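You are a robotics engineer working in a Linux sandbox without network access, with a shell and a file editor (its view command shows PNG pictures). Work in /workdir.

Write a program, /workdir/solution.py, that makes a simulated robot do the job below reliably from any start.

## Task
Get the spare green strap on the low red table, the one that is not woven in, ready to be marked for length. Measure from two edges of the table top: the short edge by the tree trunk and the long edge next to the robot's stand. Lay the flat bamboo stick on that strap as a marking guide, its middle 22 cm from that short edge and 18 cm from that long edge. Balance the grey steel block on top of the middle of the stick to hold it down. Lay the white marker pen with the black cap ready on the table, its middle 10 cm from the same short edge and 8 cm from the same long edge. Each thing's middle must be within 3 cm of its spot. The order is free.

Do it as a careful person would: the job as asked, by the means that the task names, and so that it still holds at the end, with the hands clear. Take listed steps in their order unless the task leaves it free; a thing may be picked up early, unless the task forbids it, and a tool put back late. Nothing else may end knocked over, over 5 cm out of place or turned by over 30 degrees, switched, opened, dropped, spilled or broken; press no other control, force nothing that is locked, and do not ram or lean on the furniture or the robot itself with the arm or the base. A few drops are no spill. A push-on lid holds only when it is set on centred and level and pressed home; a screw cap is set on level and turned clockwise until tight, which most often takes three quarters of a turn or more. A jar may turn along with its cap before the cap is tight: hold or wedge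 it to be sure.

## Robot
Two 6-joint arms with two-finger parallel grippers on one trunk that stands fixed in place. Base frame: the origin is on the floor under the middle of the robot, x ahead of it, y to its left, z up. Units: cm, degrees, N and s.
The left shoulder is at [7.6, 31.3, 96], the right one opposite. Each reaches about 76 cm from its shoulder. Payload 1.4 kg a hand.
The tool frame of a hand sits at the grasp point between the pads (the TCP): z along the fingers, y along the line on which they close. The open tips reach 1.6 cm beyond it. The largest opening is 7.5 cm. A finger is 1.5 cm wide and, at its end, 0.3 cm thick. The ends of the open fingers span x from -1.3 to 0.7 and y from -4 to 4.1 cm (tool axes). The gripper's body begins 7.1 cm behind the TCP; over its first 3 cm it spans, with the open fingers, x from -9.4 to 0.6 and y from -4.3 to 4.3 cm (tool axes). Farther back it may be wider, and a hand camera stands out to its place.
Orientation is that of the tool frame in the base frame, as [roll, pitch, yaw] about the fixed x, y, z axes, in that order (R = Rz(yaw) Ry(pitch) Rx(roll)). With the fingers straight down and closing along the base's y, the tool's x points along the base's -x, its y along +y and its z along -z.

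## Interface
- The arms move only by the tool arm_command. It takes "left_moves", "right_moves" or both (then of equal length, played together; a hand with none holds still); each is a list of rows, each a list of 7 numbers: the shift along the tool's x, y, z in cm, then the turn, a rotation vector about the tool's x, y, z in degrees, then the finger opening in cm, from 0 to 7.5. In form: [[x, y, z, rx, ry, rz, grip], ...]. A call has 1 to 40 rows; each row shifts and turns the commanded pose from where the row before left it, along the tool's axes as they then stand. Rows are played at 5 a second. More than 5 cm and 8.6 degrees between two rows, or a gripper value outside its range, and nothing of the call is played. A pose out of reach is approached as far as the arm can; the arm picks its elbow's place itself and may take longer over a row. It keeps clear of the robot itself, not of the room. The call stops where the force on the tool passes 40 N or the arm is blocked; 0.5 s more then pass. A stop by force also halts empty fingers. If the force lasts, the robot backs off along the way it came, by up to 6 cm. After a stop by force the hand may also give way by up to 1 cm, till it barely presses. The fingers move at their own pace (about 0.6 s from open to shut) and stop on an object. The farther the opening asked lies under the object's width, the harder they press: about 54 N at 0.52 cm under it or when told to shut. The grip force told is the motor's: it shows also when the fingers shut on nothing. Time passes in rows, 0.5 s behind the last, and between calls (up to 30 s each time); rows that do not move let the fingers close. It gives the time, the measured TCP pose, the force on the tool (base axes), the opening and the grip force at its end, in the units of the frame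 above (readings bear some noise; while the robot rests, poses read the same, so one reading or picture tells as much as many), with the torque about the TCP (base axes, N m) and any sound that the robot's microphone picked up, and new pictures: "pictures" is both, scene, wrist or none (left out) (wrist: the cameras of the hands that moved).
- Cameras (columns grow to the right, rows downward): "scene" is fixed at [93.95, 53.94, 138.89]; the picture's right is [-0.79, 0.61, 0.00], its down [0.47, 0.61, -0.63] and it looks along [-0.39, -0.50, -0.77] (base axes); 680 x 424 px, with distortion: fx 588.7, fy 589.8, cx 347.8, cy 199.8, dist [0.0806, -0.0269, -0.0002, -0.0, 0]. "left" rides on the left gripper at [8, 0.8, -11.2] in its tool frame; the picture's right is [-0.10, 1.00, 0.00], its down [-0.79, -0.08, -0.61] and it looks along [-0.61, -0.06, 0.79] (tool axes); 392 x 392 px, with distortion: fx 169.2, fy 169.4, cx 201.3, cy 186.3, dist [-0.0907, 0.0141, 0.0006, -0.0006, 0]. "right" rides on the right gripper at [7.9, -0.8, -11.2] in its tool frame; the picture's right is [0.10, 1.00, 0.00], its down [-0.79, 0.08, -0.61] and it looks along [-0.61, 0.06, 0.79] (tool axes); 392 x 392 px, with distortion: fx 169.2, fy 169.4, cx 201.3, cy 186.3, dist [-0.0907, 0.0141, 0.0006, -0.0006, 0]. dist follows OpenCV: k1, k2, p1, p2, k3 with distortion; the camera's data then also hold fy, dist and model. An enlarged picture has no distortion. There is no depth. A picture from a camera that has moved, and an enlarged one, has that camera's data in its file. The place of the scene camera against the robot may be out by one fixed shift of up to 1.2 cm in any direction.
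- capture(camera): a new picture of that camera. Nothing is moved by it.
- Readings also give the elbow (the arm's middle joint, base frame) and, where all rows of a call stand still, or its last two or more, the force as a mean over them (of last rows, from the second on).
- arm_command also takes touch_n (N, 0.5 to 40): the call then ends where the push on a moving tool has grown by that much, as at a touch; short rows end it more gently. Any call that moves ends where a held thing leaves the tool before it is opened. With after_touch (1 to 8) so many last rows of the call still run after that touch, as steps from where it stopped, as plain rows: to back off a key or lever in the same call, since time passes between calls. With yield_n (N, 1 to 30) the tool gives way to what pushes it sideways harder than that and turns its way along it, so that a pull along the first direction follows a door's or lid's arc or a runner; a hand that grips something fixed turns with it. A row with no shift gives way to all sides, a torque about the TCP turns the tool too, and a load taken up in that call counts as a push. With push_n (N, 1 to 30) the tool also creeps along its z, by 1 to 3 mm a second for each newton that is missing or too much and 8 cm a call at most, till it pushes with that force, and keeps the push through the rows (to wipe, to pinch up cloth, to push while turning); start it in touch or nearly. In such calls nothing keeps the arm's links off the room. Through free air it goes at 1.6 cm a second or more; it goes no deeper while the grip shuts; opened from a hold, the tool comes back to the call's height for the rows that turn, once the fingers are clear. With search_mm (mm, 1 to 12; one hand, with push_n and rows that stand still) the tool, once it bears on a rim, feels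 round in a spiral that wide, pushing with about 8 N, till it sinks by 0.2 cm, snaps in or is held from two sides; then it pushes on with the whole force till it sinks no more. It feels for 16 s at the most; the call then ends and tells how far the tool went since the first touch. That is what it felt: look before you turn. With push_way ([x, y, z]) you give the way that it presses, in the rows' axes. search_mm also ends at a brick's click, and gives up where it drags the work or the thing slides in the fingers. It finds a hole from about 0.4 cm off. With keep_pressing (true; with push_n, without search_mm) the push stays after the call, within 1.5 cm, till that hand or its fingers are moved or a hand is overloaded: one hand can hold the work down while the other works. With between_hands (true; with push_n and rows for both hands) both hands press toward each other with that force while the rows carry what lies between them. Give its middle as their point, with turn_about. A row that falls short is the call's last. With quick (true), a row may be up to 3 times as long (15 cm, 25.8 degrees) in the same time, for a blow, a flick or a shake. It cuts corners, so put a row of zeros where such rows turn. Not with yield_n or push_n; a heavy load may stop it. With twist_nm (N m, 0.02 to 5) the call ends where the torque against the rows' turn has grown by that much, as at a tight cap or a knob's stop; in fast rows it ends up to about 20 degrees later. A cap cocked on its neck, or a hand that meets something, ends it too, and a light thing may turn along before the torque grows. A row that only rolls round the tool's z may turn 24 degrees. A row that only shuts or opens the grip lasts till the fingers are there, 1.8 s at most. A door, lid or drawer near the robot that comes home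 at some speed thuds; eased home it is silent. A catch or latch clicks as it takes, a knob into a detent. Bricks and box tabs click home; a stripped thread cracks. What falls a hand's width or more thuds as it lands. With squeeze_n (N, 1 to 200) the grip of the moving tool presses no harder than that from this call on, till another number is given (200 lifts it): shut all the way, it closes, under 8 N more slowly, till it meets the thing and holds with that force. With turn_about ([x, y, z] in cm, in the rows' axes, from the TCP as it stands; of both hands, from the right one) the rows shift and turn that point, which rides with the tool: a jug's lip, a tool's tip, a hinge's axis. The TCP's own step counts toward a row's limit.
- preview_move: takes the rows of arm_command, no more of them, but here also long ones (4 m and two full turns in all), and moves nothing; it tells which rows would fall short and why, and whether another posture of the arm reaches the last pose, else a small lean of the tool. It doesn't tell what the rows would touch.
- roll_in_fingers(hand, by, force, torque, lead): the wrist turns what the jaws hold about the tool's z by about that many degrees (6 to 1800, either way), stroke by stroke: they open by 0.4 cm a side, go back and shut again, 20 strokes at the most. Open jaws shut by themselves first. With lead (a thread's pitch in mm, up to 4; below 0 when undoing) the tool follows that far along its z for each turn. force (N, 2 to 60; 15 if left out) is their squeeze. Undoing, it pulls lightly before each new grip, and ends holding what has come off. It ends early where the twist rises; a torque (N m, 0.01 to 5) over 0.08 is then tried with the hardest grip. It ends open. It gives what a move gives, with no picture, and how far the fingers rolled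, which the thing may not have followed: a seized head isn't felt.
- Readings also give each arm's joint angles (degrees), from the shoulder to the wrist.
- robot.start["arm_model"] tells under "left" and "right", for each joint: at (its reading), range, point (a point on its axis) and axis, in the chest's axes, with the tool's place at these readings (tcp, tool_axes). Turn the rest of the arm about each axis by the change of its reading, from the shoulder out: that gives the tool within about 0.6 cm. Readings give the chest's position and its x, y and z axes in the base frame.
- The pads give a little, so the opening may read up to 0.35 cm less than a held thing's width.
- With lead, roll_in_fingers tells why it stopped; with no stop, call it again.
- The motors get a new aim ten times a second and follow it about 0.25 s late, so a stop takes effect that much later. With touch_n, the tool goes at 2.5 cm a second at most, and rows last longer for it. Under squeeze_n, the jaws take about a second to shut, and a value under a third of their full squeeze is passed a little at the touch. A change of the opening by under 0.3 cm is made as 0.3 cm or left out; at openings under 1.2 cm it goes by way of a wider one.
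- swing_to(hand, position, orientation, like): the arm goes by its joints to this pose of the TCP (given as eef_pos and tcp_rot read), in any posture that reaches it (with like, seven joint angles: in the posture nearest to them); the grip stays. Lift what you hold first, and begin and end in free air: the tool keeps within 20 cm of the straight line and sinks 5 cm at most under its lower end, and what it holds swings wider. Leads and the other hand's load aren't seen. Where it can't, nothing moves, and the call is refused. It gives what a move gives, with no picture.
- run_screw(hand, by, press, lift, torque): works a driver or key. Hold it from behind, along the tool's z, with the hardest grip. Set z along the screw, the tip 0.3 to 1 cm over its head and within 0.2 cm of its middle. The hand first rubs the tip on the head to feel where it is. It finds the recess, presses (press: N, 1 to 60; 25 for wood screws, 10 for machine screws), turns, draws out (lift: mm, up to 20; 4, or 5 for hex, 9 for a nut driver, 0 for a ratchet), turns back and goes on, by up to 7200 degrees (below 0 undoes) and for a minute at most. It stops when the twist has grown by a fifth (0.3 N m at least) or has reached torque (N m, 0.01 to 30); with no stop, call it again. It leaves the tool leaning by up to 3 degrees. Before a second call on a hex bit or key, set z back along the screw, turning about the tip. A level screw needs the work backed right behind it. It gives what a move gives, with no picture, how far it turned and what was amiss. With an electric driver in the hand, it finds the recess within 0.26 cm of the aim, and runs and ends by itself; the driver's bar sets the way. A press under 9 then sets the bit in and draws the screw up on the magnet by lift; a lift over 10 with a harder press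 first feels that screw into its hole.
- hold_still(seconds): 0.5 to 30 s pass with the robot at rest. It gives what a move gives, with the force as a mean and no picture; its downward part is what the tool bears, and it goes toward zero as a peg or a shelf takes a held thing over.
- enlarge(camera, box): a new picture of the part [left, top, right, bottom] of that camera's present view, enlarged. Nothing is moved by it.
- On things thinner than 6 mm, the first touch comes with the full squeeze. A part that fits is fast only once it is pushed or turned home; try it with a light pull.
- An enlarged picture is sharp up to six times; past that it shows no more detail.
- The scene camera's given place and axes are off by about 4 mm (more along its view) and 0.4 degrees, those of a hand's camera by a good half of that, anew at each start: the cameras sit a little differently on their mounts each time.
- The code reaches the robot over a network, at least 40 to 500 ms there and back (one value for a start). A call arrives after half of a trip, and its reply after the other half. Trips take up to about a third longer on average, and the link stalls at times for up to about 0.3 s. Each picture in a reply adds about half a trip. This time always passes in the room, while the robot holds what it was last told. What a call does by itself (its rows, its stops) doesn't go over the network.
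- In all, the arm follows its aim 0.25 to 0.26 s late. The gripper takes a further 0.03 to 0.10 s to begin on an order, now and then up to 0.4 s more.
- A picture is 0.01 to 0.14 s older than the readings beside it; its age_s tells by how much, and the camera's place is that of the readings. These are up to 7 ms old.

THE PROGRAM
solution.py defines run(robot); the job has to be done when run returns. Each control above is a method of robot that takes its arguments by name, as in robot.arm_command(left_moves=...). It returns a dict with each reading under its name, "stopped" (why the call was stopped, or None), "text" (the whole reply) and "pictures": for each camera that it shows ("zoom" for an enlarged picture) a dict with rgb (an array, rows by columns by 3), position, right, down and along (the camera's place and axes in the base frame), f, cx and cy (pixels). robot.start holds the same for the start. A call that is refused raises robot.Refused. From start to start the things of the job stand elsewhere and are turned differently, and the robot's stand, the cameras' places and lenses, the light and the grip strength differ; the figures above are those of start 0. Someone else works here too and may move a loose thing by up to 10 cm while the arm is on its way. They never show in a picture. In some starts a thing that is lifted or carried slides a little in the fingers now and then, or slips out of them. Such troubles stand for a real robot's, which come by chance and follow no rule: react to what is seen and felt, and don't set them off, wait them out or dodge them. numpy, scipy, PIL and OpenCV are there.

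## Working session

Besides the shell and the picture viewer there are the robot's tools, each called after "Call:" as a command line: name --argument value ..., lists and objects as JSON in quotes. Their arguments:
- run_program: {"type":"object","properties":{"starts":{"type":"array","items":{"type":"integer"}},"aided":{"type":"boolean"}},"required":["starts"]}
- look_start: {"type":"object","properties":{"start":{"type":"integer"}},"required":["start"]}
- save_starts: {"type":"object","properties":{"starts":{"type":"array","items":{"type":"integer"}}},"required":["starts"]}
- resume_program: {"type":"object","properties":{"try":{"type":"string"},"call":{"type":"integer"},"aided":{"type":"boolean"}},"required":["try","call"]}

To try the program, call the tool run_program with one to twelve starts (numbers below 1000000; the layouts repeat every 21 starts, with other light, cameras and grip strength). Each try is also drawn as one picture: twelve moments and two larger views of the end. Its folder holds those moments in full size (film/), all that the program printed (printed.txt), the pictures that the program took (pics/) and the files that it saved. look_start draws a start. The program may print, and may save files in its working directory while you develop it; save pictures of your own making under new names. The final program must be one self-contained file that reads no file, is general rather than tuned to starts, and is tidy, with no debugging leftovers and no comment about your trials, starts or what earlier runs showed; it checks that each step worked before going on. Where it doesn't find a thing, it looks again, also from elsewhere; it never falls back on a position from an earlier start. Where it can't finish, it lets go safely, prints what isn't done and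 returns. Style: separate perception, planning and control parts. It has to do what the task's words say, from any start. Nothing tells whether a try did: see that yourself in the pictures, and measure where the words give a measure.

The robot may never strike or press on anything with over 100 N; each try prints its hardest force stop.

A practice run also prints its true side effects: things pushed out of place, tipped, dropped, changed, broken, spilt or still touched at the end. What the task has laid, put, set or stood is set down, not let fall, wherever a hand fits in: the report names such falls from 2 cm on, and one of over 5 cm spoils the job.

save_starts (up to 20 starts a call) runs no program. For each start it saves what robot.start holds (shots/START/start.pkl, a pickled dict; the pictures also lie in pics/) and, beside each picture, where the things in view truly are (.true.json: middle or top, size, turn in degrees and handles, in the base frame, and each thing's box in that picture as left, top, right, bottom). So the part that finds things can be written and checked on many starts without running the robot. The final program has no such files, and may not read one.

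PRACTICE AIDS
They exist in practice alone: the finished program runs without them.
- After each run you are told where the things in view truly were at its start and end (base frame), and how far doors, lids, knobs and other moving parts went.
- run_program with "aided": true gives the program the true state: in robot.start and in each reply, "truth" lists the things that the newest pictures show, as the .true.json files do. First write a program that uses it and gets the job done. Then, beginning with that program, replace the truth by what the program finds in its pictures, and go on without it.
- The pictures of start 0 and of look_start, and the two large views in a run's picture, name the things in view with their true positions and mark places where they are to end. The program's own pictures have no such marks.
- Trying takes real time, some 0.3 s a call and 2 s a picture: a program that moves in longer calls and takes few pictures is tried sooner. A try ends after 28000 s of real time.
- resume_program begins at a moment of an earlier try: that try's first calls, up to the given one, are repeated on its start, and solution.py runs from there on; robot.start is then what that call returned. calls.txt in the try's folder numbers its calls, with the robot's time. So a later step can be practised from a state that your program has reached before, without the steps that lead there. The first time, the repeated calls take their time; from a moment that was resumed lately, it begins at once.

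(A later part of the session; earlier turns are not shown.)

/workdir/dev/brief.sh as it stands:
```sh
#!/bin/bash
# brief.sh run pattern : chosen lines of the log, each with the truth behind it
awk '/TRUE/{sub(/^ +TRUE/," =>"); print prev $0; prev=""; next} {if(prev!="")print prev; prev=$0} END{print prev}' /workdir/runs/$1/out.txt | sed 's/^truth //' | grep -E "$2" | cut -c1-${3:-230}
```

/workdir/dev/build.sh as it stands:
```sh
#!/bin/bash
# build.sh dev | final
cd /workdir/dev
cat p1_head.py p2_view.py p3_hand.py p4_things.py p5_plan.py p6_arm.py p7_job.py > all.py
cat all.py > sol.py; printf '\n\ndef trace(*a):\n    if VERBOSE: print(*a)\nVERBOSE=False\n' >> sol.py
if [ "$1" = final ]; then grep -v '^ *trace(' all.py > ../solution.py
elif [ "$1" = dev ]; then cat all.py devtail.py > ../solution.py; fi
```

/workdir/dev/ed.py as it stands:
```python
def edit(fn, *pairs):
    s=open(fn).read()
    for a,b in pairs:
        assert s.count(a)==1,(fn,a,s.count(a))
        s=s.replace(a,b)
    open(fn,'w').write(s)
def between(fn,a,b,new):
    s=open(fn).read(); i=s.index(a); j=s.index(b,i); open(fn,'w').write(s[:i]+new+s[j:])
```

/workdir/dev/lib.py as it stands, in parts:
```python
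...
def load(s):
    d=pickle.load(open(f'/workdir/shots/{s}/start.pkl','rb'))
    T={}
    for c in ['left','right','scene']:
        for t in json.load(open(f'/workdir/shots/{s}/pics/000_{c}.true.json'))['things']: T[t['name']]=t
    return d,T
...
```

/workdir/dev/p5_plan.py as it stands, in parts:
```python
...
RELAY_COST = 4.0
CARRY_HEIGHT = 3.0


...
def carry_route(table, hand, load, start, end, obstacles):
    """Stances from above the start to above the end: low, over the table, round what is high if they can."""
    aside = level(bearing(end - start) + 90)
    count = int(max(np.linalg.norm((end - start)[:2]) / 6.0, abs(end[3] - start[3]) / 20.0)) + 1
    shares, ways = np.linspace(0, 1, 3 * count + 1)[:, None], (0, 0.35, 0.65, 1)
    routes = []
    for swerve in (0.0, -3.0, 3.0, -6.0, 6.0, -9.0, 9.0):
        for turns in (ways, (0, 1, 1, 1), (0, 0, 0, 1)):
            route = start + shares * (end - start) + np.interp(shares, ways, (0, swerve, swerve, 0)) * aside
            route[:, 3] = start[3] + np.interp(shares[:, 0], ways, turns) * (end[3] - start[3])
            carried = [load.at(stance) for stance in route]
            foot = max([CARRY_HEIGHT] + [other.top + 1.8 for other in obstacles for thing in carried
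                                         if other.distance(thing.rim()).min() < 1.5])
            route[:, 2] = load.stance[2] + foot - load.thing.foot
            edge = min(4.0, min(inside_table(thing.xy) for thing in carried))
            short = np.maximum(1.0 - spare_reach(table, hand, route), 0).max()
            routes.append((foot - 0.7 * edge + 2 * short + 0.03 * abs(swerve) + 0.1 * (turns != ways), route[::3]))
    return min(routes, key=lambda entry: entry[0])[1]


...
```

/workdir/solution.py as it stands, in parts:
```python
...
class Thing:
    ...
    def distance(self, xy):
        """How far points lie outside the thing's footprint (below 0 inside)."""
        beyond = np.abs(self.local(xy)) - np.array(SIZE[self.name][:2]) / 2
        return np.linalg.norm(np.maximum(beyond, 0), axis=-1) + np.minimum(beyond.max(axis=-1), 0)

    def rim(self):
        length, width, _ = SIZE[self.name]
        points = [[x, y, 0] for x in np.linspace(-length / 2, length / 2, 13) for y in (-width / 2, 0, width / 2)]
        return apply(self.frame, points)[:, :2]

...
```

Call:
run_program --starts '[100,101,102,103,104,105]'

```text
start 100: the program ran to its end; ended at 281 s after 144 calls; force stops 0; side effects: none; picture: runs/016_start100/film.png
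truly, at the start (base frame, cm): bamboo packing stick middle [55.8, 13.6, 52.3], turned 180.0 degrees; red table top top [50.0, -15.0, 52.0], turned 88.0 degrees; steel weight middle [36.8, -2.3, 53.3], turned 90.0 degrees; marker pen middle [32.2, -40.3, 52.9], turned 90.0 degrees; spare strap on the red table middle [44.5, -5.3, 52.1], its own corners [[31.2, -10.7, 52.1], [55.9, -2.4, 52.1], [68.4, 4.6, 52.3], [19.5, -11.7, 52.4]], 100% lying open; second long strap on the red table middle [53.7, -25.8, 52.1], its own corners [[29.4, -30.6, 52.1], [78.4, -24.1, 52.3], [73.7, -22.9, 52.1], [45.7, -25.5, 52.1]], 100% lying open; low table middle [50.0, -15.0, 26.0], turned 88.0 degrees; fourth long strap on the red table middle [56.1, -21.6, 52.1], its own corners [[32.5, -23.4, 52.1], [79.8, -21.4, 51.9], [79.8, -19.9, 51.9], [32.4, -21.9, 52.1]], 100% lying open; third long strap on the red table middle [59.2, -23.4, 52.6], its own corners [[37.4, -25.6, 52.7], [81.2, -23.8, 52.8], [71.5, -22.0, 52.8], [44.3, -23.3, 52.7]], 100% lying open; first long strap on the red table middle [57.6, -27.0, 52.1], its own corners [[34.7, -30.3, 52.0], [80.7, -25.3, 51.5], [80.6, -23.8, 51.5], [34.5, -28.8, 52.0]], 100% lying open; far cross strap on the red table middle [56.8, -28.8, 52.2], its own corners [[58.4, -41.5, 52.0], [57.4, -18.7, 52.2], [54.2, -2.0, 52.2], [55.7, -55.6, 52.7]], 100% lying open; middle cross strap on the red table middle [59.8, -25.7, 52.1], its own corners [[60.9, -45.3, 52.1], [59.8, -6.1, 52.3], [58.4, -6.1, 52.3], [59.4, -45.3, 52.1]], 100% lying open; near cross strap on the red table middle [63.0, -22.9, 52.3], its own corners [[65.5, -41.7, 52.1], [62.1, -3.3, 52.2], [59.2, 3.2, 54.1], [64.1, -49.5, 52.9]], 100% lying open
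truly, at the end (base frame, cm): bamboo packing stick middle [46.5, -5.5, 52.4], turned -162.0 degrees; red table top top [50.0, -15.0, 52.0], turned 88.0 degrees; steel weight middle [46.8, -5.0, 54.0], turned 21.0 degrees; marker pen middle [36.8, 7.0, 52.9], turned -121.0 degrees; spare strap on the red table middle [44.7, -5.2, 52.1], its own corners [[31.4, -10.6, 52.0], [56.1, -2.4, 52.0], [68.7, 4.5, 52.3], [19.6, -11.4, 52.4]], 100% lying open; second long strap on the red table middle [53.7, -25.8, 52.1], its own corners [[29.4, -30.6, 52.1], [78.4, -24.1, 52.3], [73.7, -22.9, 52.1], [45.7, -25.5, 52.1]], 100% lying open; far cross strap on the red table middle [56.9, -28.8, 52.2], its own corners [[58.4, -41.5, 52.0], [57.4, -18.7, 52.2], [54.4, -2.0, 52.1], [55.6, -55.6, 52.7]], 100% lying open; fourth long strap on the red table middle [56.1, -21.6, 52.1], its own corners [[32.5, -23.4, 52.1], [79.8, -21.4, 51.9], [79.8, -19.9, 51.9], [32.5, -21.9, 52.1]], 100% lying open; first long strap on the red table middle [57.6, -27.0, 52.1], its own corners [[34.7, -30.3, 52.0], [80.7, -25.3, 51.5], [80.6, -23.8, 51.5], [34.5, -28.8, 52.0]], 100% lying open; low table middle [50.0, -15.0, 26.0], turned 88.0 degrees; third long strap on the red table middle [59.2, -23.4, 52.6], its own corners [[37.4, -25.6, 52.7], [81.2, -23.8, 52.8], [71.5, -22.0, 52.8], [44.3, -23.3, 52.7]], 100% lying open; middle cross strap on the red table middle [59.8, -25.7, 52.1], its own corners [[60.9, -45.3, 52.1], [59.8, -6.1, 52.3], [58.4, -6.1, 52.3], [59.4, -45.3, 52.1]], 100% lying open; near cross strap on the red table middle [63.0, -22.9, 52.3], its own corners [[65.5, -41.7, 52.1], [62.1, -3.3, 52.2], [59.2, 3.2, 54.1], [64.1, -49.5, 52.9]], 100% lying open
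Done: the stick lies on the spare strap, the block is balanced on it and the pen lies ready.

start 101: the program ran to its end; ended at 270 s after 141 calls; force stops 0; side effects: none; picture: runs/016_start101/film.png
truly, at the start (base frame, cm): bamboo packing stick middle [65.0, 15.9, 52.3], turned 180.0 degrees; red table top top [50.0, -10.0, 52.0], turned 88.0 degrees; steel weight middle [35.5, 1.7, 53.3], turned 90.0 degrees; marker pen middle [32.9, -27.1, 53.0], turned 90.0 degrees; spare strap on the red table middle [44.5, -0.3, 52.1], its own corners [[31.2, -5.7, 52.1], [55.9, 2.6, 52.1], [68.4, 9.6, 52.3], [19.5, -6.7, 52.5]], 100% lying open; low table middle [50.0, -10.0, 26.0], turned 88.0 degrees; second long strap on the red table middle [53.7, -20.8, 52.1], its own corners [[29.4, -25.6, 52.0], [78.4, -19.1, 52.3], [73.7, -17.9, 52.1], [45.7, -20.5, 52.1]], 100% lying open; fourth long strap on the red table middle [56.1, -16.6, 52.1], its own corners [[32.5, -18.4, 52.1], [79.8, -16.4, 51.9], [79.8, -14.9, 51.9], [32.4, -16.9, 52.1]], 100% lying open; third long strap on the red table middle [59.2, -18.4, 52.6], its own corners [[37.4, -20.6, 52.7], [81.2, -18.8, 52.8], [71.5, -17.0, 52.8], [44.3, -18.3, 52.7]], 100% lying open; first long strap on the red table middle [57.6, -22.0, 52.1], its own corners [[34.7, -25.3, 52.0], [80.7, -20.3, 51.5], [80.6, -18.8, 51.5], [34.5, -23.8, 52.0]], 100% lying open; far cross strap on the red table middle [56.8, -23.8, 52.2], its own corners [[58.4, -36.5, 52.0], [57.4, -13.7, 52.2], [54.2, 3.0, 52.2], [55.7, -50.6, 52.7]], 100% lying open; middle cross strap on the red table middle [59.8, -20.7, 52.1], its own corners [[60.9, -40.3, 52.1], [59.8, -1.1, 52.3], [58.4, -1.1, 52.3], [59.4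, -40.3, 52.1]], 100% lying open; near cross strap on the red table middle [63.0, -17.9, 52.3], its own corners [[65.5, -36.7, 52.1], [62.1, 1.7, 52.2], [59.2, 8.2, 54.1], [64.1, -44.5, 52.9]], 100% lying open
truly, at the end (base frame, cm): bamboo packing stick middle [44.9, -1.2, 52.4], turned -164.0 degrees; red table top top [50.0, -10.0, 52.0], turned 88.0 degrees; steel weight middle [45.2, -1.0, 54.0], turned 16.0 degrees; marker pen middle [36.8, 11.9, 52.8], turned 58.0 degrees; spare strap on the red table middle [44.1, -0.4, 52.3], its own corners [[30.9, -5.9, 52.5], [55.5, 2.5, 52.0], [68.0, 9.6, 52.3], [19.2, -6.8, 53.6]], 100% lying open; second long strap on the red table middle [53.8, -21.5, 52.1], its own corners [[29.4, -25.5, 52.1], [78.5, -20.7, 52.2], [73.9, -19.3, 52.1], [45.8, -21.0, 52.1]], 100% lying open; far cross strap on the red table middle [56.8, -24.6, 52.2], its own corners [[58.0, -37.4, 52.0], [57.7, -14.5, 52.2], [55.0, 2.2, 52.2], [54.9, -51.4, 52.7]], 100% lying open; fourth long strap on the red table middle [56.4, -17.4, 52.1], its own corners [[32.7, -18.4, 52.1], [80.1, -18.0, 51.9], [80.0, -16.5, 51.9], [32.7, -16.9, 52.1]], 100% lying open; first long strap on the red table middle [57.7, -22.8, 52.1], its own corners [[34.7, -25.3, 52.0], [80.8, -22.0, 51.4], [80.7, -20.5, 51.4], [34.6, -23.8, 52.0]], 100% lying open; third long strap on the red table middle [59.4, -19.3, 52.6], its own corners [[37.5, -20.8, 52.7], [81.3, -20.5, 52.8], [71.7, -18.3, 52.8], [44.5, -18.7, 52.7]], 100% lying open; low table middle [50.0, -10.0, 26.0], turned 88.0 degrees; middle cross strap on the red table middle [59.9, -21.6, 52.2], its own corners [[60.4, -41.3, 52.1], [60.6, -2.0, 52.3], [59.1, -2.0, 52.3], [58.9, -41.2, 52.1]], 100% lying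 open; near cross strap on the red table middle [63.2, -18.9, 52.3], its own corners [[65.1, -37.8, 52.1], [62.9, 0.7, 52.2], [60.3, 7.2, 54.2], [63.5, -45.5, 52.9]], 100% lying open
Done: the stick lies on the spare strap, the block is balanced on it and the pen lies ready.

start 102: the program ran to its end; ended at 256 s after 137 calls; force stops 0; side effects: none; picture: runs/016_start102/film.png
truly, at the start (base frame, cm): bamboo packing stick middle [66.2, 10.9, 52.3], turned -180.0 degrees; red table top top [55.0, -15.0, 52.0], turned 88.0 degrees; steel weight middle [44.7, 11.6, 53.2], turned 90.0 degrees; marker pen middle [38.3, -31.1, 53.0], turned 90.0 degrees; spare strap on the red table middle [49.5, -5.3, 52.1], its own corners [[36.2, -10.7, 52.0], [60.9, -2.4, 52.0], [73.4, 4.6, 52.3], [24.5, -11.7, 52.4]], 100% lying open; second long strap on the red table middle [58.7, -25.8, 52.1], its own corners [[34.4, -30.6, 52.0], [83.4, -24.1, 52.3], [78.7, -22.9, 52.1], [50.7, -25.5, 52.1]], 100% lying open; low table middle [55.0, -15.0, 26.0], turned 88.0 degrees; fourth long strap on the red table middle [61.1, -21.6, 52.1], its own corners [[37.5, -23.4, 52.1], [84.8, -21.4, 51.9], [84.8, -19.9, 51.9], [37.4, -21.9, 52.1]], 100% lying open; third long strap on the red table middle [64.2, -23.4, 52.6], its own corners [[42.4, -25.6, 52.7], [86.2, -23.8, 52.8], [76.5, -22.0, 52.8], [49.3, -23.3, 52.7]], 100% lying open; first long strap on the red table middle [62.6, -27.0, 52.1], its own corners [[39.7, -30.3, 52.0], [85.7, -25.3, 51.5], [85.6, -23.8, 51.5], [39.5, -28.8, 52.0]], 100% lying open; far cross strap on the red table middle [61.8, -28.8, 52.2], its own corners [[63.4, -41.5, 52.0], [62.4, -18.7, 52.2], [59.2, -2.0, 52.2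], [60.7, -55.6, 52.7]], 100% lying open; middle cross strap on the red table middle [64.8, -25.7, 52.1], its own corners [[65.9, -45.3, 52.1], [64.8, -6.1, 52.3], [63.4, -6.1, 52.3], [64.4, -45.3, 52.1]], 100% lying open; near cross strap on the red table middle [68.0, -22.9, 52.3], its own corners [[70.5, -41.7, 52.1], [67.1, -3.3, 52.2], [64.2, 3.2, 54.1], [69.1, -49.5, 52.9]], 100% lying open
truly, at the end (base frame, cm): bamboo packing stick middle [51.4, -5.4, 52.4], turned -161.0 degrees; red table top top [55.0, -15.0, 52.0], turned 88.0 degrees; steel weight middle [51.2, -5.3, 54.0], turned 20.0 degrees; marker pen middle [41.9, 6.9, 52.9], turned 58.0 degrees; spare strap on the red table middle [49.6, -5.2, 52.1], its own corners [[36.3, -10.6, 52.0], [61.1, -2.4, 52.0], [73.6, 4.6, 52.3], [24.6, -11.4, 52.4]], 100% lying open; second long strap on the red table middle [58.7, -25.8, 52.1], its own corners [[34.4, -30.6, 52.1], [83.4, -24.1, 52.3], [78.7, -22.9, 52.1], [50.7, -25.5, 52.1]], 100% lying open; far cross strap on the red table middle [61.8, -28.8, 52.2], its own corners [[63.4, -41.5, 52.0], [62.4, -18.7, 52.2], [59.4, -2.0, 52.1], [60.6, -55.6, 52.7]], 100% lying open; fourth long strap on the red table middle [61.1, -21.6, 52.1], its own corners [[37.5, -23.4, 52.1], [84.8, -21.4, 51.9], [84.8, -19.9, 51.9], [37.5, -21.9, 52.1]], 100% lying open; first long strap on the red table middle [62.6, -27.0, 52.1], its own corners [[39.7, -30.3, 52.0], [85.7, -25.3, 51.5], [85.6, -23.8, 51.5], [39.5, -28.8, 52.0]], 100% lying open; low table middle [55.0, -15.0, 26.0], turned 88.0 degrees; third long strap on the red table middle [64.2, -23.4, 52.6], its own corners [[42.4, -25.6, 52.7], [86.2, -23.8, 52.8], [76.5, -22.0, 52.8], [49.3, -23.3, 52.7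]], 100% lying open; middle cross strap on the red table middle [64.8, -25.7, 52.1], its own corners [[65.9, -45.3, 52.1], [64.8, -6.1, 52.3], [63.4, -6.1, 52.3], [64.4, -45.3, 52.1]], 100% lying open; near cross strap on the red table middle [68.0, -22.9, 52.3], its own corners [[70.5, -41.7, 52.1], [67.1, -3.3, 52.2], [64.2, 3.2, 54.1], [69.1, -49.5, 52.9]], 100% lying open
Done: the stick lies on the spare strap, the block is balanced on it and the pen lies ready.

start 103: the program ran to its end; ended at 251 s after 143 calls; force stops 0; side effects: none; picture: runs/016_start103/film.png
truly, at the start (base frame, cm): bamboo packing stick middle [58.1, 8.3, 52.3], turned -180.0 degrees; red table top top [50.0, -20.0, 52.0], turned 88.0 degrees; steel weight middle [33.7, 0.6, 53.2], turned 90.0 degrees; marker pen middle [44.5, -39.3, 52.9], turned 90.0 degrees; spare strap on the red table middle [44.5, -10.3, 52.1], its own corners [[31.2, -15.7, 52.0], [55.9, -7.4, 52.0], [68.4, -0.4, 52.3], [19.5, -16.7, 52.4]], 100% lying open; second long strap on the red table middle [53.7, -30.8, 52.1], its own corners [[29.4, -35.6, 52.1], [78.4, -29.1, 52.3], [73.7, -27.9, 52.1], [45.7, -30.5, 52.1]], 100% lying open; fourth long strap on the red table middle [56.1, -26.6, 52.1], its own corners [[32.5, -28.4, 52.1], [79.8, -26.4, 51.9], [79.8, -24.9, 51.9], [32.4, -26.9, 52.1]], 100% lying open; low table middle [50.0, -20.0, 26.0], turned 88.0 degrees; far cross strap on the red table middle [56.8, -33.8, 52.2], its own corners [[58.4, -46.5, 52.0], [57.4, -23.7, 52.2], [54.2, -7.0, 52.2], [55.7, -60.6, 52.7]], 100% lying open; first long strap on the red table middle [57.6, -32.0, 52.1], its own corners [[34.7, -35.3, 52.0], [80.7, -30.3, 51.5], [80.6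, -28.8, 51.5], [34.5, -33.8, 52.0]], 100% lying open; third long strap on the red table middle [59.2, -28.4, 52.6], its own corners [[37.4, -30.6, 52.7], [81.2, -28.8, 52.8], [71.5, -27.0, 52.8], [44.3, -28.3, 52.7]], 100% lying open; middle cross strap on the red table middle [59.8, -30.7, 52.1], its own corners [[60.9, -50.3, 52.1], [59.8, -11.1, 52.3], [58.4, -11.1, 52.3], [59.4, -50.3, 52.1]], 100% lying open; near cross strap on the red table middle [63.0, -27.9, 52.3], its own corners [[65.5, -46.7, 52.1], [62.1, -8.3, 52.2], [59.2, -1.8, 54.1], [64.1, -54.5, 52.9]], 100% lying open
truly, at the end (base frame, cm): bamboo packing stick middle [46.5, -10.0, 52.4], turned -161.0 degrees; red table top top [50.0, -20.0, 52.0], turned 88.0 degrees; steel weight middle [46.9, -9.8, 54.0], turned 17.0 degrees; marker pen middle [36.8, 2.1, 52.8], turned -122.0 degrees; spare strap on the red table middle [44.6, -10.3, 52.1], its own corners [[31.3, -15.7, 52.0], [56.0, -7.4, 52.0], [68.5, -0.4, 52.3], [19.5, -16.6, 52.4]], 100% lying open; second long strap on the red table middle [53.7, -30.8, 52.1], its own corners [[29.4, -35.6, 52.1], [78.4, -29.1, 52.3], [73.7, -27.9, 52.1], [45.7, -30.5, 52.1]], 100% lying open; far cross strap on the red table middle [56.8, -33.8, 52.2], its own corners [[58.4, -46.5, 52.0], [57.4, -23.7, 52.2], [54.4, -7.0, 52.1], [55.7, -60.6, 52.7]], 100% lying open; fourth long strap on the red table middle [56.1, -26.6, 52.1], its own corners [[32.5, -28.4, 52.1], [79.8, -26.4, 51.9], [79.8, -24.9, 51.9], [32.4, -26.9, 52.1]], 100% lying open; first long strap on the red table middle [57.6, -32.0, 52.1], its own corners [[34.7, -35.3, 52.0], [80.7, -30.3, 51.5], [80.6, -28.8, 51.5], [34.5, -33.8, 52.0]], 100% lying open; low table middle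 [50.0, -20.0, 26.0], turned 88.0 degrees; third long strap on the red table middle [59.2, -28.4, 52.6], its own corners [[37.4, -30.6, 52.7], [81.2, -28.8, 52.8], [71.5, -27.0, 52.8], [44.3, -28.3, 52.6]], 100% lying open; middle cross strap on the red table middle [59.8, -30.7, 52.1], its own corners [[60.9, -50.3, 52.1], [59.9, -11.1, 52.3], [58.4, -11.1, 52.3], [59.4, -50.3, 52.1]], 100% lying open; near cross strap on the red table middle [63.0, -27.9, 52.3], its own corners [[65.5, -46.7, 52.1], [62.1, -8.3, 52.2], [59.3, -1.8, 54.1], [64.1, -54.5, 52.9]], 100% lying open
Done: the stick lies on the spare strap, the block is balanced on it and the pen lies ready.

start 104: the program ran to its end; ended at 346 s after 169 calls; force stops 0; side effects: none; picture: runs/016_start104/film.png
truly, at the start (base frame, cm): bamboo packing stick middle [63.1, 11.8, 52.3], turned -180.0 degrees; red table top top [60.0, -15.0, 52.0], turned 88.0 degrees; steel weight middle [49.7, -11.8, 53.3], turned 90.0 degrees; marker pen middle [54.1, -38.9, 52.9], turned 90.0 degrees; spare strap on the red table middle [54.5, -5.3, 52.1], its own corners [[41.2, -10.7, 52.0], [65.9, -2.4, 52.1], [78.4, 4.6, 52.3], [29.5, -11.7, 52.4]], 100% lying open; low table middle [60.0, -15.0, 26.0], turned 88.0 degrees; second long strap on the red table middle [63.7, -25.8, 52.1], its own corners [[39.4, -30.6, 52.1], [88.4, -24.1, 52.3], [83.7, -22.9, 52.1], [55.7, -25.5, 52.1]], 100% lying open; fourth long strap on the red table middle [66.1, -21.6, 52.1], its own corners [[42.5, -23.4, 52.1], [89.8, -21.4, 51.9], [89.8, -19.9, 51.9], [42.4, -21.9, 52.1]], 100% lying open; far cross strap on the red table middle [66.8, -28.8, 52.2], its own corners [[68.4, -41.5, 52.0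], [67.4, -18.7, 52.2], [64.2, -2.0, 52.2], [65.7, -55.6, 52.7]], 100% lying open; first long strap on the red table middle [67.6, -27.0, 52.1], its own corners [[44.7, -30.3, 52.0], [90.7, -25.3, 51.5], [90.6, -23.8, 51.5], [44.5, -28.8, 52.0]], 100% lying open; third long strap on the red table middle [69.2, -23.4, 52.6], its own corners [[47.4, -25.6, 52.7], [91.2, -23.8, 52.8], [81.5, -22.0, 52.8], [54.3, -23.3, 52.7]], 100% lying open; middle cross strap on the red table middle [69.8, -25.7, 52.1], its own corners [[70.9, -45.3, 52.1], [69.8, -6.1, 52.3], [68.4, -6.1, 52.3], [69.4, -45.3, 52.1]], 100% lying open; near cross strap on the red table middle [73.0, -22.9, 52.3], its own corners [[75.5, -41.7, 52.1], [72.1, -3.3, 52.2], [69.2, 3.2, 54.1], [74.1, -49.5, 52.9]], 100% lying open
truly, at the end (base frame, cm): bamboo packing stick middle [56.3, -5.5, 52.4], turned -160.0 degrees; red table top top [60.0, -15.0, 52.0], turned 88.0 degrees; steel weight middle [57.0, -5.2, 54.0], turned 20.0 degrees; marker pen middle [47.2, 7.8, 52.9], turned -122.0 degrees; spare strap on the red table middle [54.5, -5.3, 52.1], its own corners [[41.2, -10.7, 52.0], [65.9, -2.5, 52.0], [78.5, 4.5, 52.3], [29.5, -11.6, 52.4]], 100% lying open; second long strap on the red table middle [63.7, -25.8, 52.1], its own corners [[39.4, -30.6, 52.1], [88.4, -24.1, 52.3], [83.7, -22.9, 52.1], [55.7, -25.5, 52.1]], 100% lying open; far cross strap on the red table middle [66.8, -28.8, 52.2], its own corners [[68.4, -41.5, 52.0], [67.4, -18.7, 52.2], [64.2, -2.0, 52.1], [65.7, -55.6, 52.7]], 100% lying open; fourth long strap on the red table middle [66.1, -21.6, 52.1], its own corners [[42.5, -23.4, 52.1], [89.8, -21.4, 51.9], [89.8, -19.9, 51.9], [42.4, -21.9, 52.1]], 100% lying open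; first long strap on the red table middle [67.6, -27.0, 52.1], its own corners [[44.7, -30.3, 52.0], [90.7, -25.3, 51.5], [90.6, -23.8, 51.5], [44.5, -28.8, 52.0]], 100% lying open; low table middle [60.0, -15.0, 26.0], turned 88.0 degrees; third long strap on the red table middle [69.2, -23.4, 52.6], its own corners [[47.4, -25.6, 52.7], [91.2, -23.8, 52.8], [81.5, -22.0, 52.8], [54.3, -23.3, 52.7]], 100% lying open; middle cross strap on the red table middle [69.8, -25.7, 52.1], its own corners [[70.9, -45.3, 52.1], [69.8, -6.1, 52.3], [68.4, -6.1, 52.3], [69.4, -45.3, 52.1]], 100% lying open; near cross strap on the red table middle [73.0, -22.9, 52.3], its own corners [[75.5, -41.7, 52.1], [72.1, -3.3, 52.2], [69.2, 3.2, 54.1], [74.1, -49.5, 52.9]], 100% lying open
Done: the stick lies on the spare strap, the block is balanced on it and the pen lies ready.

start 105: the program ran to its end; ended at 278 s after 143 calls; force stops 0; side effects: none; picture: runs/016_start105/film.png
truly, at the start (base frame, cm): bamboo packing stick middle [64.2, 15.8, 52.3], turned -180.0 degrees; red table top top [55.0, -10.0, 52.0], turned 88.0 degrees; steel weight middle [47.6, 6.3, 53.2], turned 90.0 degrees; marker pen middle [37.4, -30.3, 52.9], turned 90.0 degrees; second long strap on the red table middle [58.7, -20.8, 52.1], its own corners [[34.4, -25.6, 52.0], [83.4, -19.1, 52.3], [78.7, -17.9, 52.1], [50.7, -20.5, 52.1]], 100% lying open; fourth long strap on the red table middle [61.1, -16.6, 52.1], its own corners [[37.5, -18.4, 52.1], [84.8, -16.4, 51.9], [84.8, -14.9, 51.9], [37.4, -16.9, 52.1]], 100% lying open; spare strap on the red table middle [49.5, -0.3, 52.1], its own corners [[36.2, -5.7, 52.0], [60.9, 2.6, 52.0], [73.4, 9.6, 52.3],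 [24.5, -6.7, 52.4]], 100% lying open; far cross strap on the red table middle [61.8, -23.8, 52.2], its own corners [[63.4, -36.5, 52.0], [62.4, -13.7, 52.2], [59.2, 3.0, 52.2], [60.7, -50.6, 52.7]], 100% lying open; first long strap on the red table middle [62.6, -22.0, 52.1], its own corners [[39.7, -25.3, 52.0], [85.7, -20.3, 51.5], [85.6, -18.8, 51.5], [39.5, -23.8, 52.0]], 100% lying open; low table middle [55.0, -10.0, 26.0], turned 88.0 degrees; third long strap on the red table middle [64.2, -18.4, 52.6], its own corners [[42.4, -20.6, 52.7], [86.2, -18.8, 52.8], [76.5, -17.0, 52.8], [49.3, -18.3, 52.7]], 100% lying open; middle cross strap on the red table middle [64.8, -20.7, 52.1], its own corners [[65.9, -40.3, 52.1], [64.8, -1.1, 52.3], [63.4, -1.1, 52.3], [64.4, -40.3, 52.1]], 100% lying open; near cross strap on the red table middle [68.0, -17.9, 52.3], its own corners [[70.5, -36.7, 52.1], [67.1, 1.7, 52.2], [64.2, 8.2, 54.1], [69.1, -44.5, 52.9]], 100% lying open
truly, at the end (base frame, cm): bamboo packing stick middle [51.7, -0.4, 52.4], turned -162.0 degrees; red table top top [55.0, -10.0, 52.0], turned 88.0 degrees; steel weight middle [52.0, -0.1, 54.0], turned 18.0 degrees; marker pen middle [41.7, 12.1, 52.8], turned -121.0 degrees; spare strap on the red table middle [49.7, -0.2, 52.2], its own corners [[36.4, -5.5, 52.4], [61.1, 2.6, 52.0], [73.7, 9.5, 52.3], [24.6, -6.3, 53.0]], 100% lying open; second long strap on the red table middle [58.7, -21.1, 52.1], its own corners [[34.4, -25.6, 52.1], [83.4, -19.7, 52.2], [78.8, -18.4, 52.1], [50.7, -20.7, 52.1]], 100% lying open; far cross strap on the red table middle [61.9, -24.1, 52.2], its own corners [[63.3, -36.8, 52.0], [62.6, -14.0, 52.2], [59.7, 2.7, 52.1], [60.4, -50.9, 52.7]], 100%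 lying open; fourth long strap on the red table middle [61.2, -16.9, 52.1], its own corners [[37.6, -18.5, 52.1], [84.9, -16.9, 51.9], [84.9, -15.4, 51.9], [37.5, -17.0, 52.1]], 100% lying open; first long strap on the red table middle [62.7, -22.3, 52.1], its own corners [[39.7, -25.3, 52.0], [85.7, -20.9, 51.4], [85.6, -19.4, 51.4], [39.5, -23.8, 52.0]], 100% lying open; low table middle [55.0, -10.0, 26.0], turned 88.0 degrees; third long strap on the red table middle [64.3, -18.7, 52.6], its own corners [[42.4, -20.7, 52.6], [86.2, -19.4, 52.8], [76.6, -17.5, 52.8], [49.4, -18.5, 52.6]], 100% lying open; middle cross strap on the red table middle [64.8, -21.0, 52.1], its own corners [[65.7, -40.7, 52.1], [65.1, -1.4, 52.3], [63.6, -1.4, 52.3], [64.2, -40.7, 52.1]], 100% lying open; near cross strap on the red table middle [68.1, -18.3, 52.3], its own corners [[70.3, -37.1, 52.1], [67.4, 1.3, 52.2], [64.7, 7.8, 54.1], [68.8, -44.9, 52.9]], 100% lying open
Done: the stick lies on the spare strap, the block is balanced on it and the pen lies ready.
```

```bash
cd /workdir/runs/016_start101; ls film; sed -n 1,3p calls.txt | cut -c1-200; cd ../../dev; ./brief.sh 014_start17 '^(\[|move)' 160; awk '/^move left stick/{f=1} f&&/gripped/{g=1} g{print} /truth held/{if(g)exit}' ../runs/014_start17/out.txt | cut -c1-170
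```

```text
00_0s.png
01_22s.png
02_41s.png
03_55s.png
04_81s.png
05_99s.png
06_120s.png
07_145s.png
08_174s.png
09_196s.png
10_235s.png
11_270s.png
1 3.1 s arm_command
2 5.5 s arm_command
3 5.8 s capture
[7s] layout stick(14.60,26.07 y2.0 f0.00) block(-15.07,10.88 y92.0 f0.00) pen(-16.95,-17.56 y91.7 f-0.00) strap(-3.98,9.45 y21.0 f0.00) ['stick', 'block', 'pen'
move right block(-15.07,10.88 y92.0 f0.00) h92 o0.0 t20 l0 -> block(-16.00,18.00 y90.0 f0.00) h90 o0.0 t20 l0 cost 4.2
[64s] layout stick(14.76,26.08 y2.1 f0.00) block(-16.03,17.53 y90.5 f0.00) pen(-16.93,-17.69 y91.7 f-0.00) strap(-3.98,9.45 y21.0 f0.00) ['stick', 'block', 'pen
move left stick(14.76,26.08 y2.1 f0.00) h2 o-4.5 t30 l0 -> stick(-3.98,9.45 y21.0 f0.10) h21 o-4.5 t30 l0 cost 4.6
[122s] layout stick(-3.04,9.31 y19.6 f0.10) block(-16.05,17.60 y90.6 f0.00) pen(-16.94,-17.59 y91.9 f-0.00) strap(-3.98,9.45 y21.0 f0.00) ['block', 'pen'] => s(
move right block(-16.05,17.60 y90.6 f0.00) h91 o0.0 t25 l0 -> block(-3.10,9.49 y19.6 f0.80) h20 o0.0 t25 l0 cost 0.1
[185s] layout stick(-3.30,9.32 y19.6 f0.10) block(-3.72,9.37 y19.2 f0.80) pen(-16.95,-17.80 y91.7 f-0.00) strap(-3.98,9.45 y21.5 f0.00) ['pen'] => s(-3.4,9.5 y-
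move right pen(-16.95,-17.80 y91.7 f-0.00) h-88 o-1.5 t25 l0 -> pen(-14.00,21.50 y60.0 f0.00) h60 o-1.5 t25 l0 cost 0.4
[252s] layout stick(-3.25,9.28 y19.5 f0.10) block(-3.72,9.32 y19.5 f0.80) pen(-13.96,21.39 y238.8 f-0.00) strap(-3.95,9.36 y21.5 f0.00) [] => s(-3.4,9.5 y-161 f
truth gripped stick(13.75,26.49 y2.4 f0.00)
      TRUE s(14.2,26.4 y-178 f0.05 t0) b(-15.8,17.9 y91 f-0.05 t0) p(-16.5,-17.7 y92 f0.10 t0) strap(-30.6,2.2 18.4,18.9)
  send l [ 9.16 26.29  1.75  2.43 30.03  0.12] lag [ 0.76 -0.14  0.78 -0.06  0.83  0.14] w2.01 F[ 0. -0.  3.]
  send l [ 9.22 26.19  3.55  2.39 29.62  0.54] lag [-0.71  0.04 -0.98  0.02 -1.24  0.29] w2.01 F[12. -4. -9.]
  send l [ 8.5  26.59  3.76  2.66 28.92  0.62] lag [-0.66  0.3  -0.99  0.23 -1.11  0.5 ] w2.01 F[ 5. -1. -6.]
  send l [ 4.96 23.    3.76  5.87 28.72  0.44] lag [-0.72  0.4  -0.99 -0.27 -1.31  0.35] w2.01 F[ 2.  0. -1.]
  send l [ 1.6  19.24  3.69  9.61 28.93  0.35] lag [-0.6   0.34 -1.06 -0.24 -1.11  0.29] w2.01 F[ 4. -2. -4.]
  send l [-2.12 15.66  3.7  13.31 28.72  0.88] lag [-0.83  0.46 -1.05 -0.26 -1.31  0.83] w2.01 F[-1.  2. -1.]
  send l [-4.98 11.75  4.06 16.94 29.53  0.28] lag [-0.21  0.24 -0.69 -0.34 -0.5   0.26] w2.01 F[-0.  1. -0.]
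  send l [-8.41  8.07  4.39 20.84 29.52  0.63] lag [-0.15  0.26 -0.36 -0.16 -0.51  0.63] w2.01 F[-1.  1.  0.]
  look#11 l q0.76 err [0.07 0.18 0.16 0.86 1.52 1.97]
truth held stick(-3.41,10.37 y22.3 f2.21) 0.86 stick(-3.79,10.37 y22.2 f2.13)
```

View /workdir/runs/016_start101/film.png

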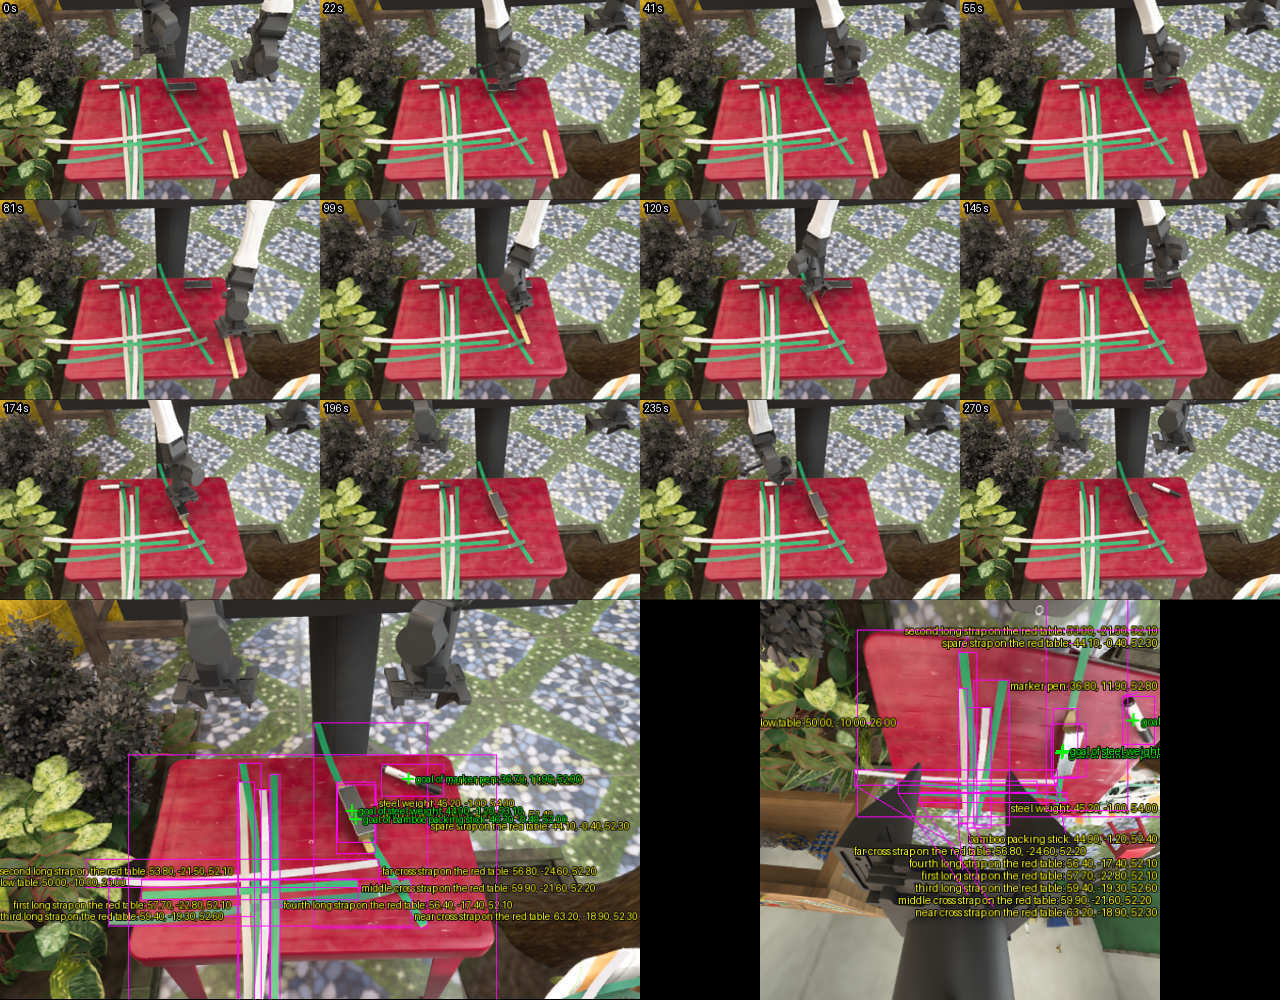

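```bash
cd /workdir/runs; python - <<'E'
import cv2,glob,numpy as np
for run in ['016_start101','016_start105','014_start17','015_start11']:
    F=sorted(glob.glob(run+'/film/*.png')); a=None; o=[]
    for f in F:
        im=cv2.imread(f).astype(float); h,w=im.shape[:2]
        red=(im[...,2]-im[...,1])>50
        if a is None: a=red; roi=np.zeros_like(red); roi[int(h*.72):,:int(w*.5)]=1
        o.append(f"{f.split('_')[-1][:-4]}:{int(((a^red)&roi).sum())}")
    print(run,o)
E
```

```text
016_start101 ['0s:0', '22s:331', '41s:329', '55s:328', '81s:331', '99s:1879', '120s:1940', '145s:1939', '174s:1940', '196s:1941', '235s:1941', '270s:1812']
016_start105 ['0s:0', '20s:307', '37s:307', '55s:308', '74s:309', '93s:309', '120s:822', '145s:819', '172s:819', '208s:827', '249s:826', '278s:657']
014_start17 ['0s:0', '27s:188', '52s:187', '64s:188', '94s:695', '111s:558', '141s:699', '159s:555', '189s:565', '222s:707', '246s:563', '256s:565']
015_start11 ['0s:0', '58s:297', '85s:28', '133s:1047', '183s:1043', '234s:1041', '249s:1047', '289s:1043', '304s:1047', '369s:1038', '381s:1042', '395s:1037']
```

```bash
cd /workdir/dev; python - <<'E'
from ed import *
edit('p5_plan.py',("CARRY_HEIGHT = 3.0\n",'CARRY_HEIGHT = {"stick": 4.0, "block": 3.0, "pen": 3.0}     # the long stick has to clear straps that curl up\n'),
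("max([CARRY_HEIGHT] + [other.top + 1.8 for other in obstacles for thing in carried\n                                         if other.distance(thing.rim()).min() < 1.5])",
 "max([CARRY_HEIGHT[load.thing.name]] + [other.top + 1.8 for other in obstacles for thing in carried\n                                                          if other.distance(thing.rim()).min() < 1.5])"))
E
./build.sh final; cd ..; python -c "import solution"; md5sum solution.py
```

```text
4cf21f83d5d7b766fdd6ee9df7c1dff3  solution.py
```

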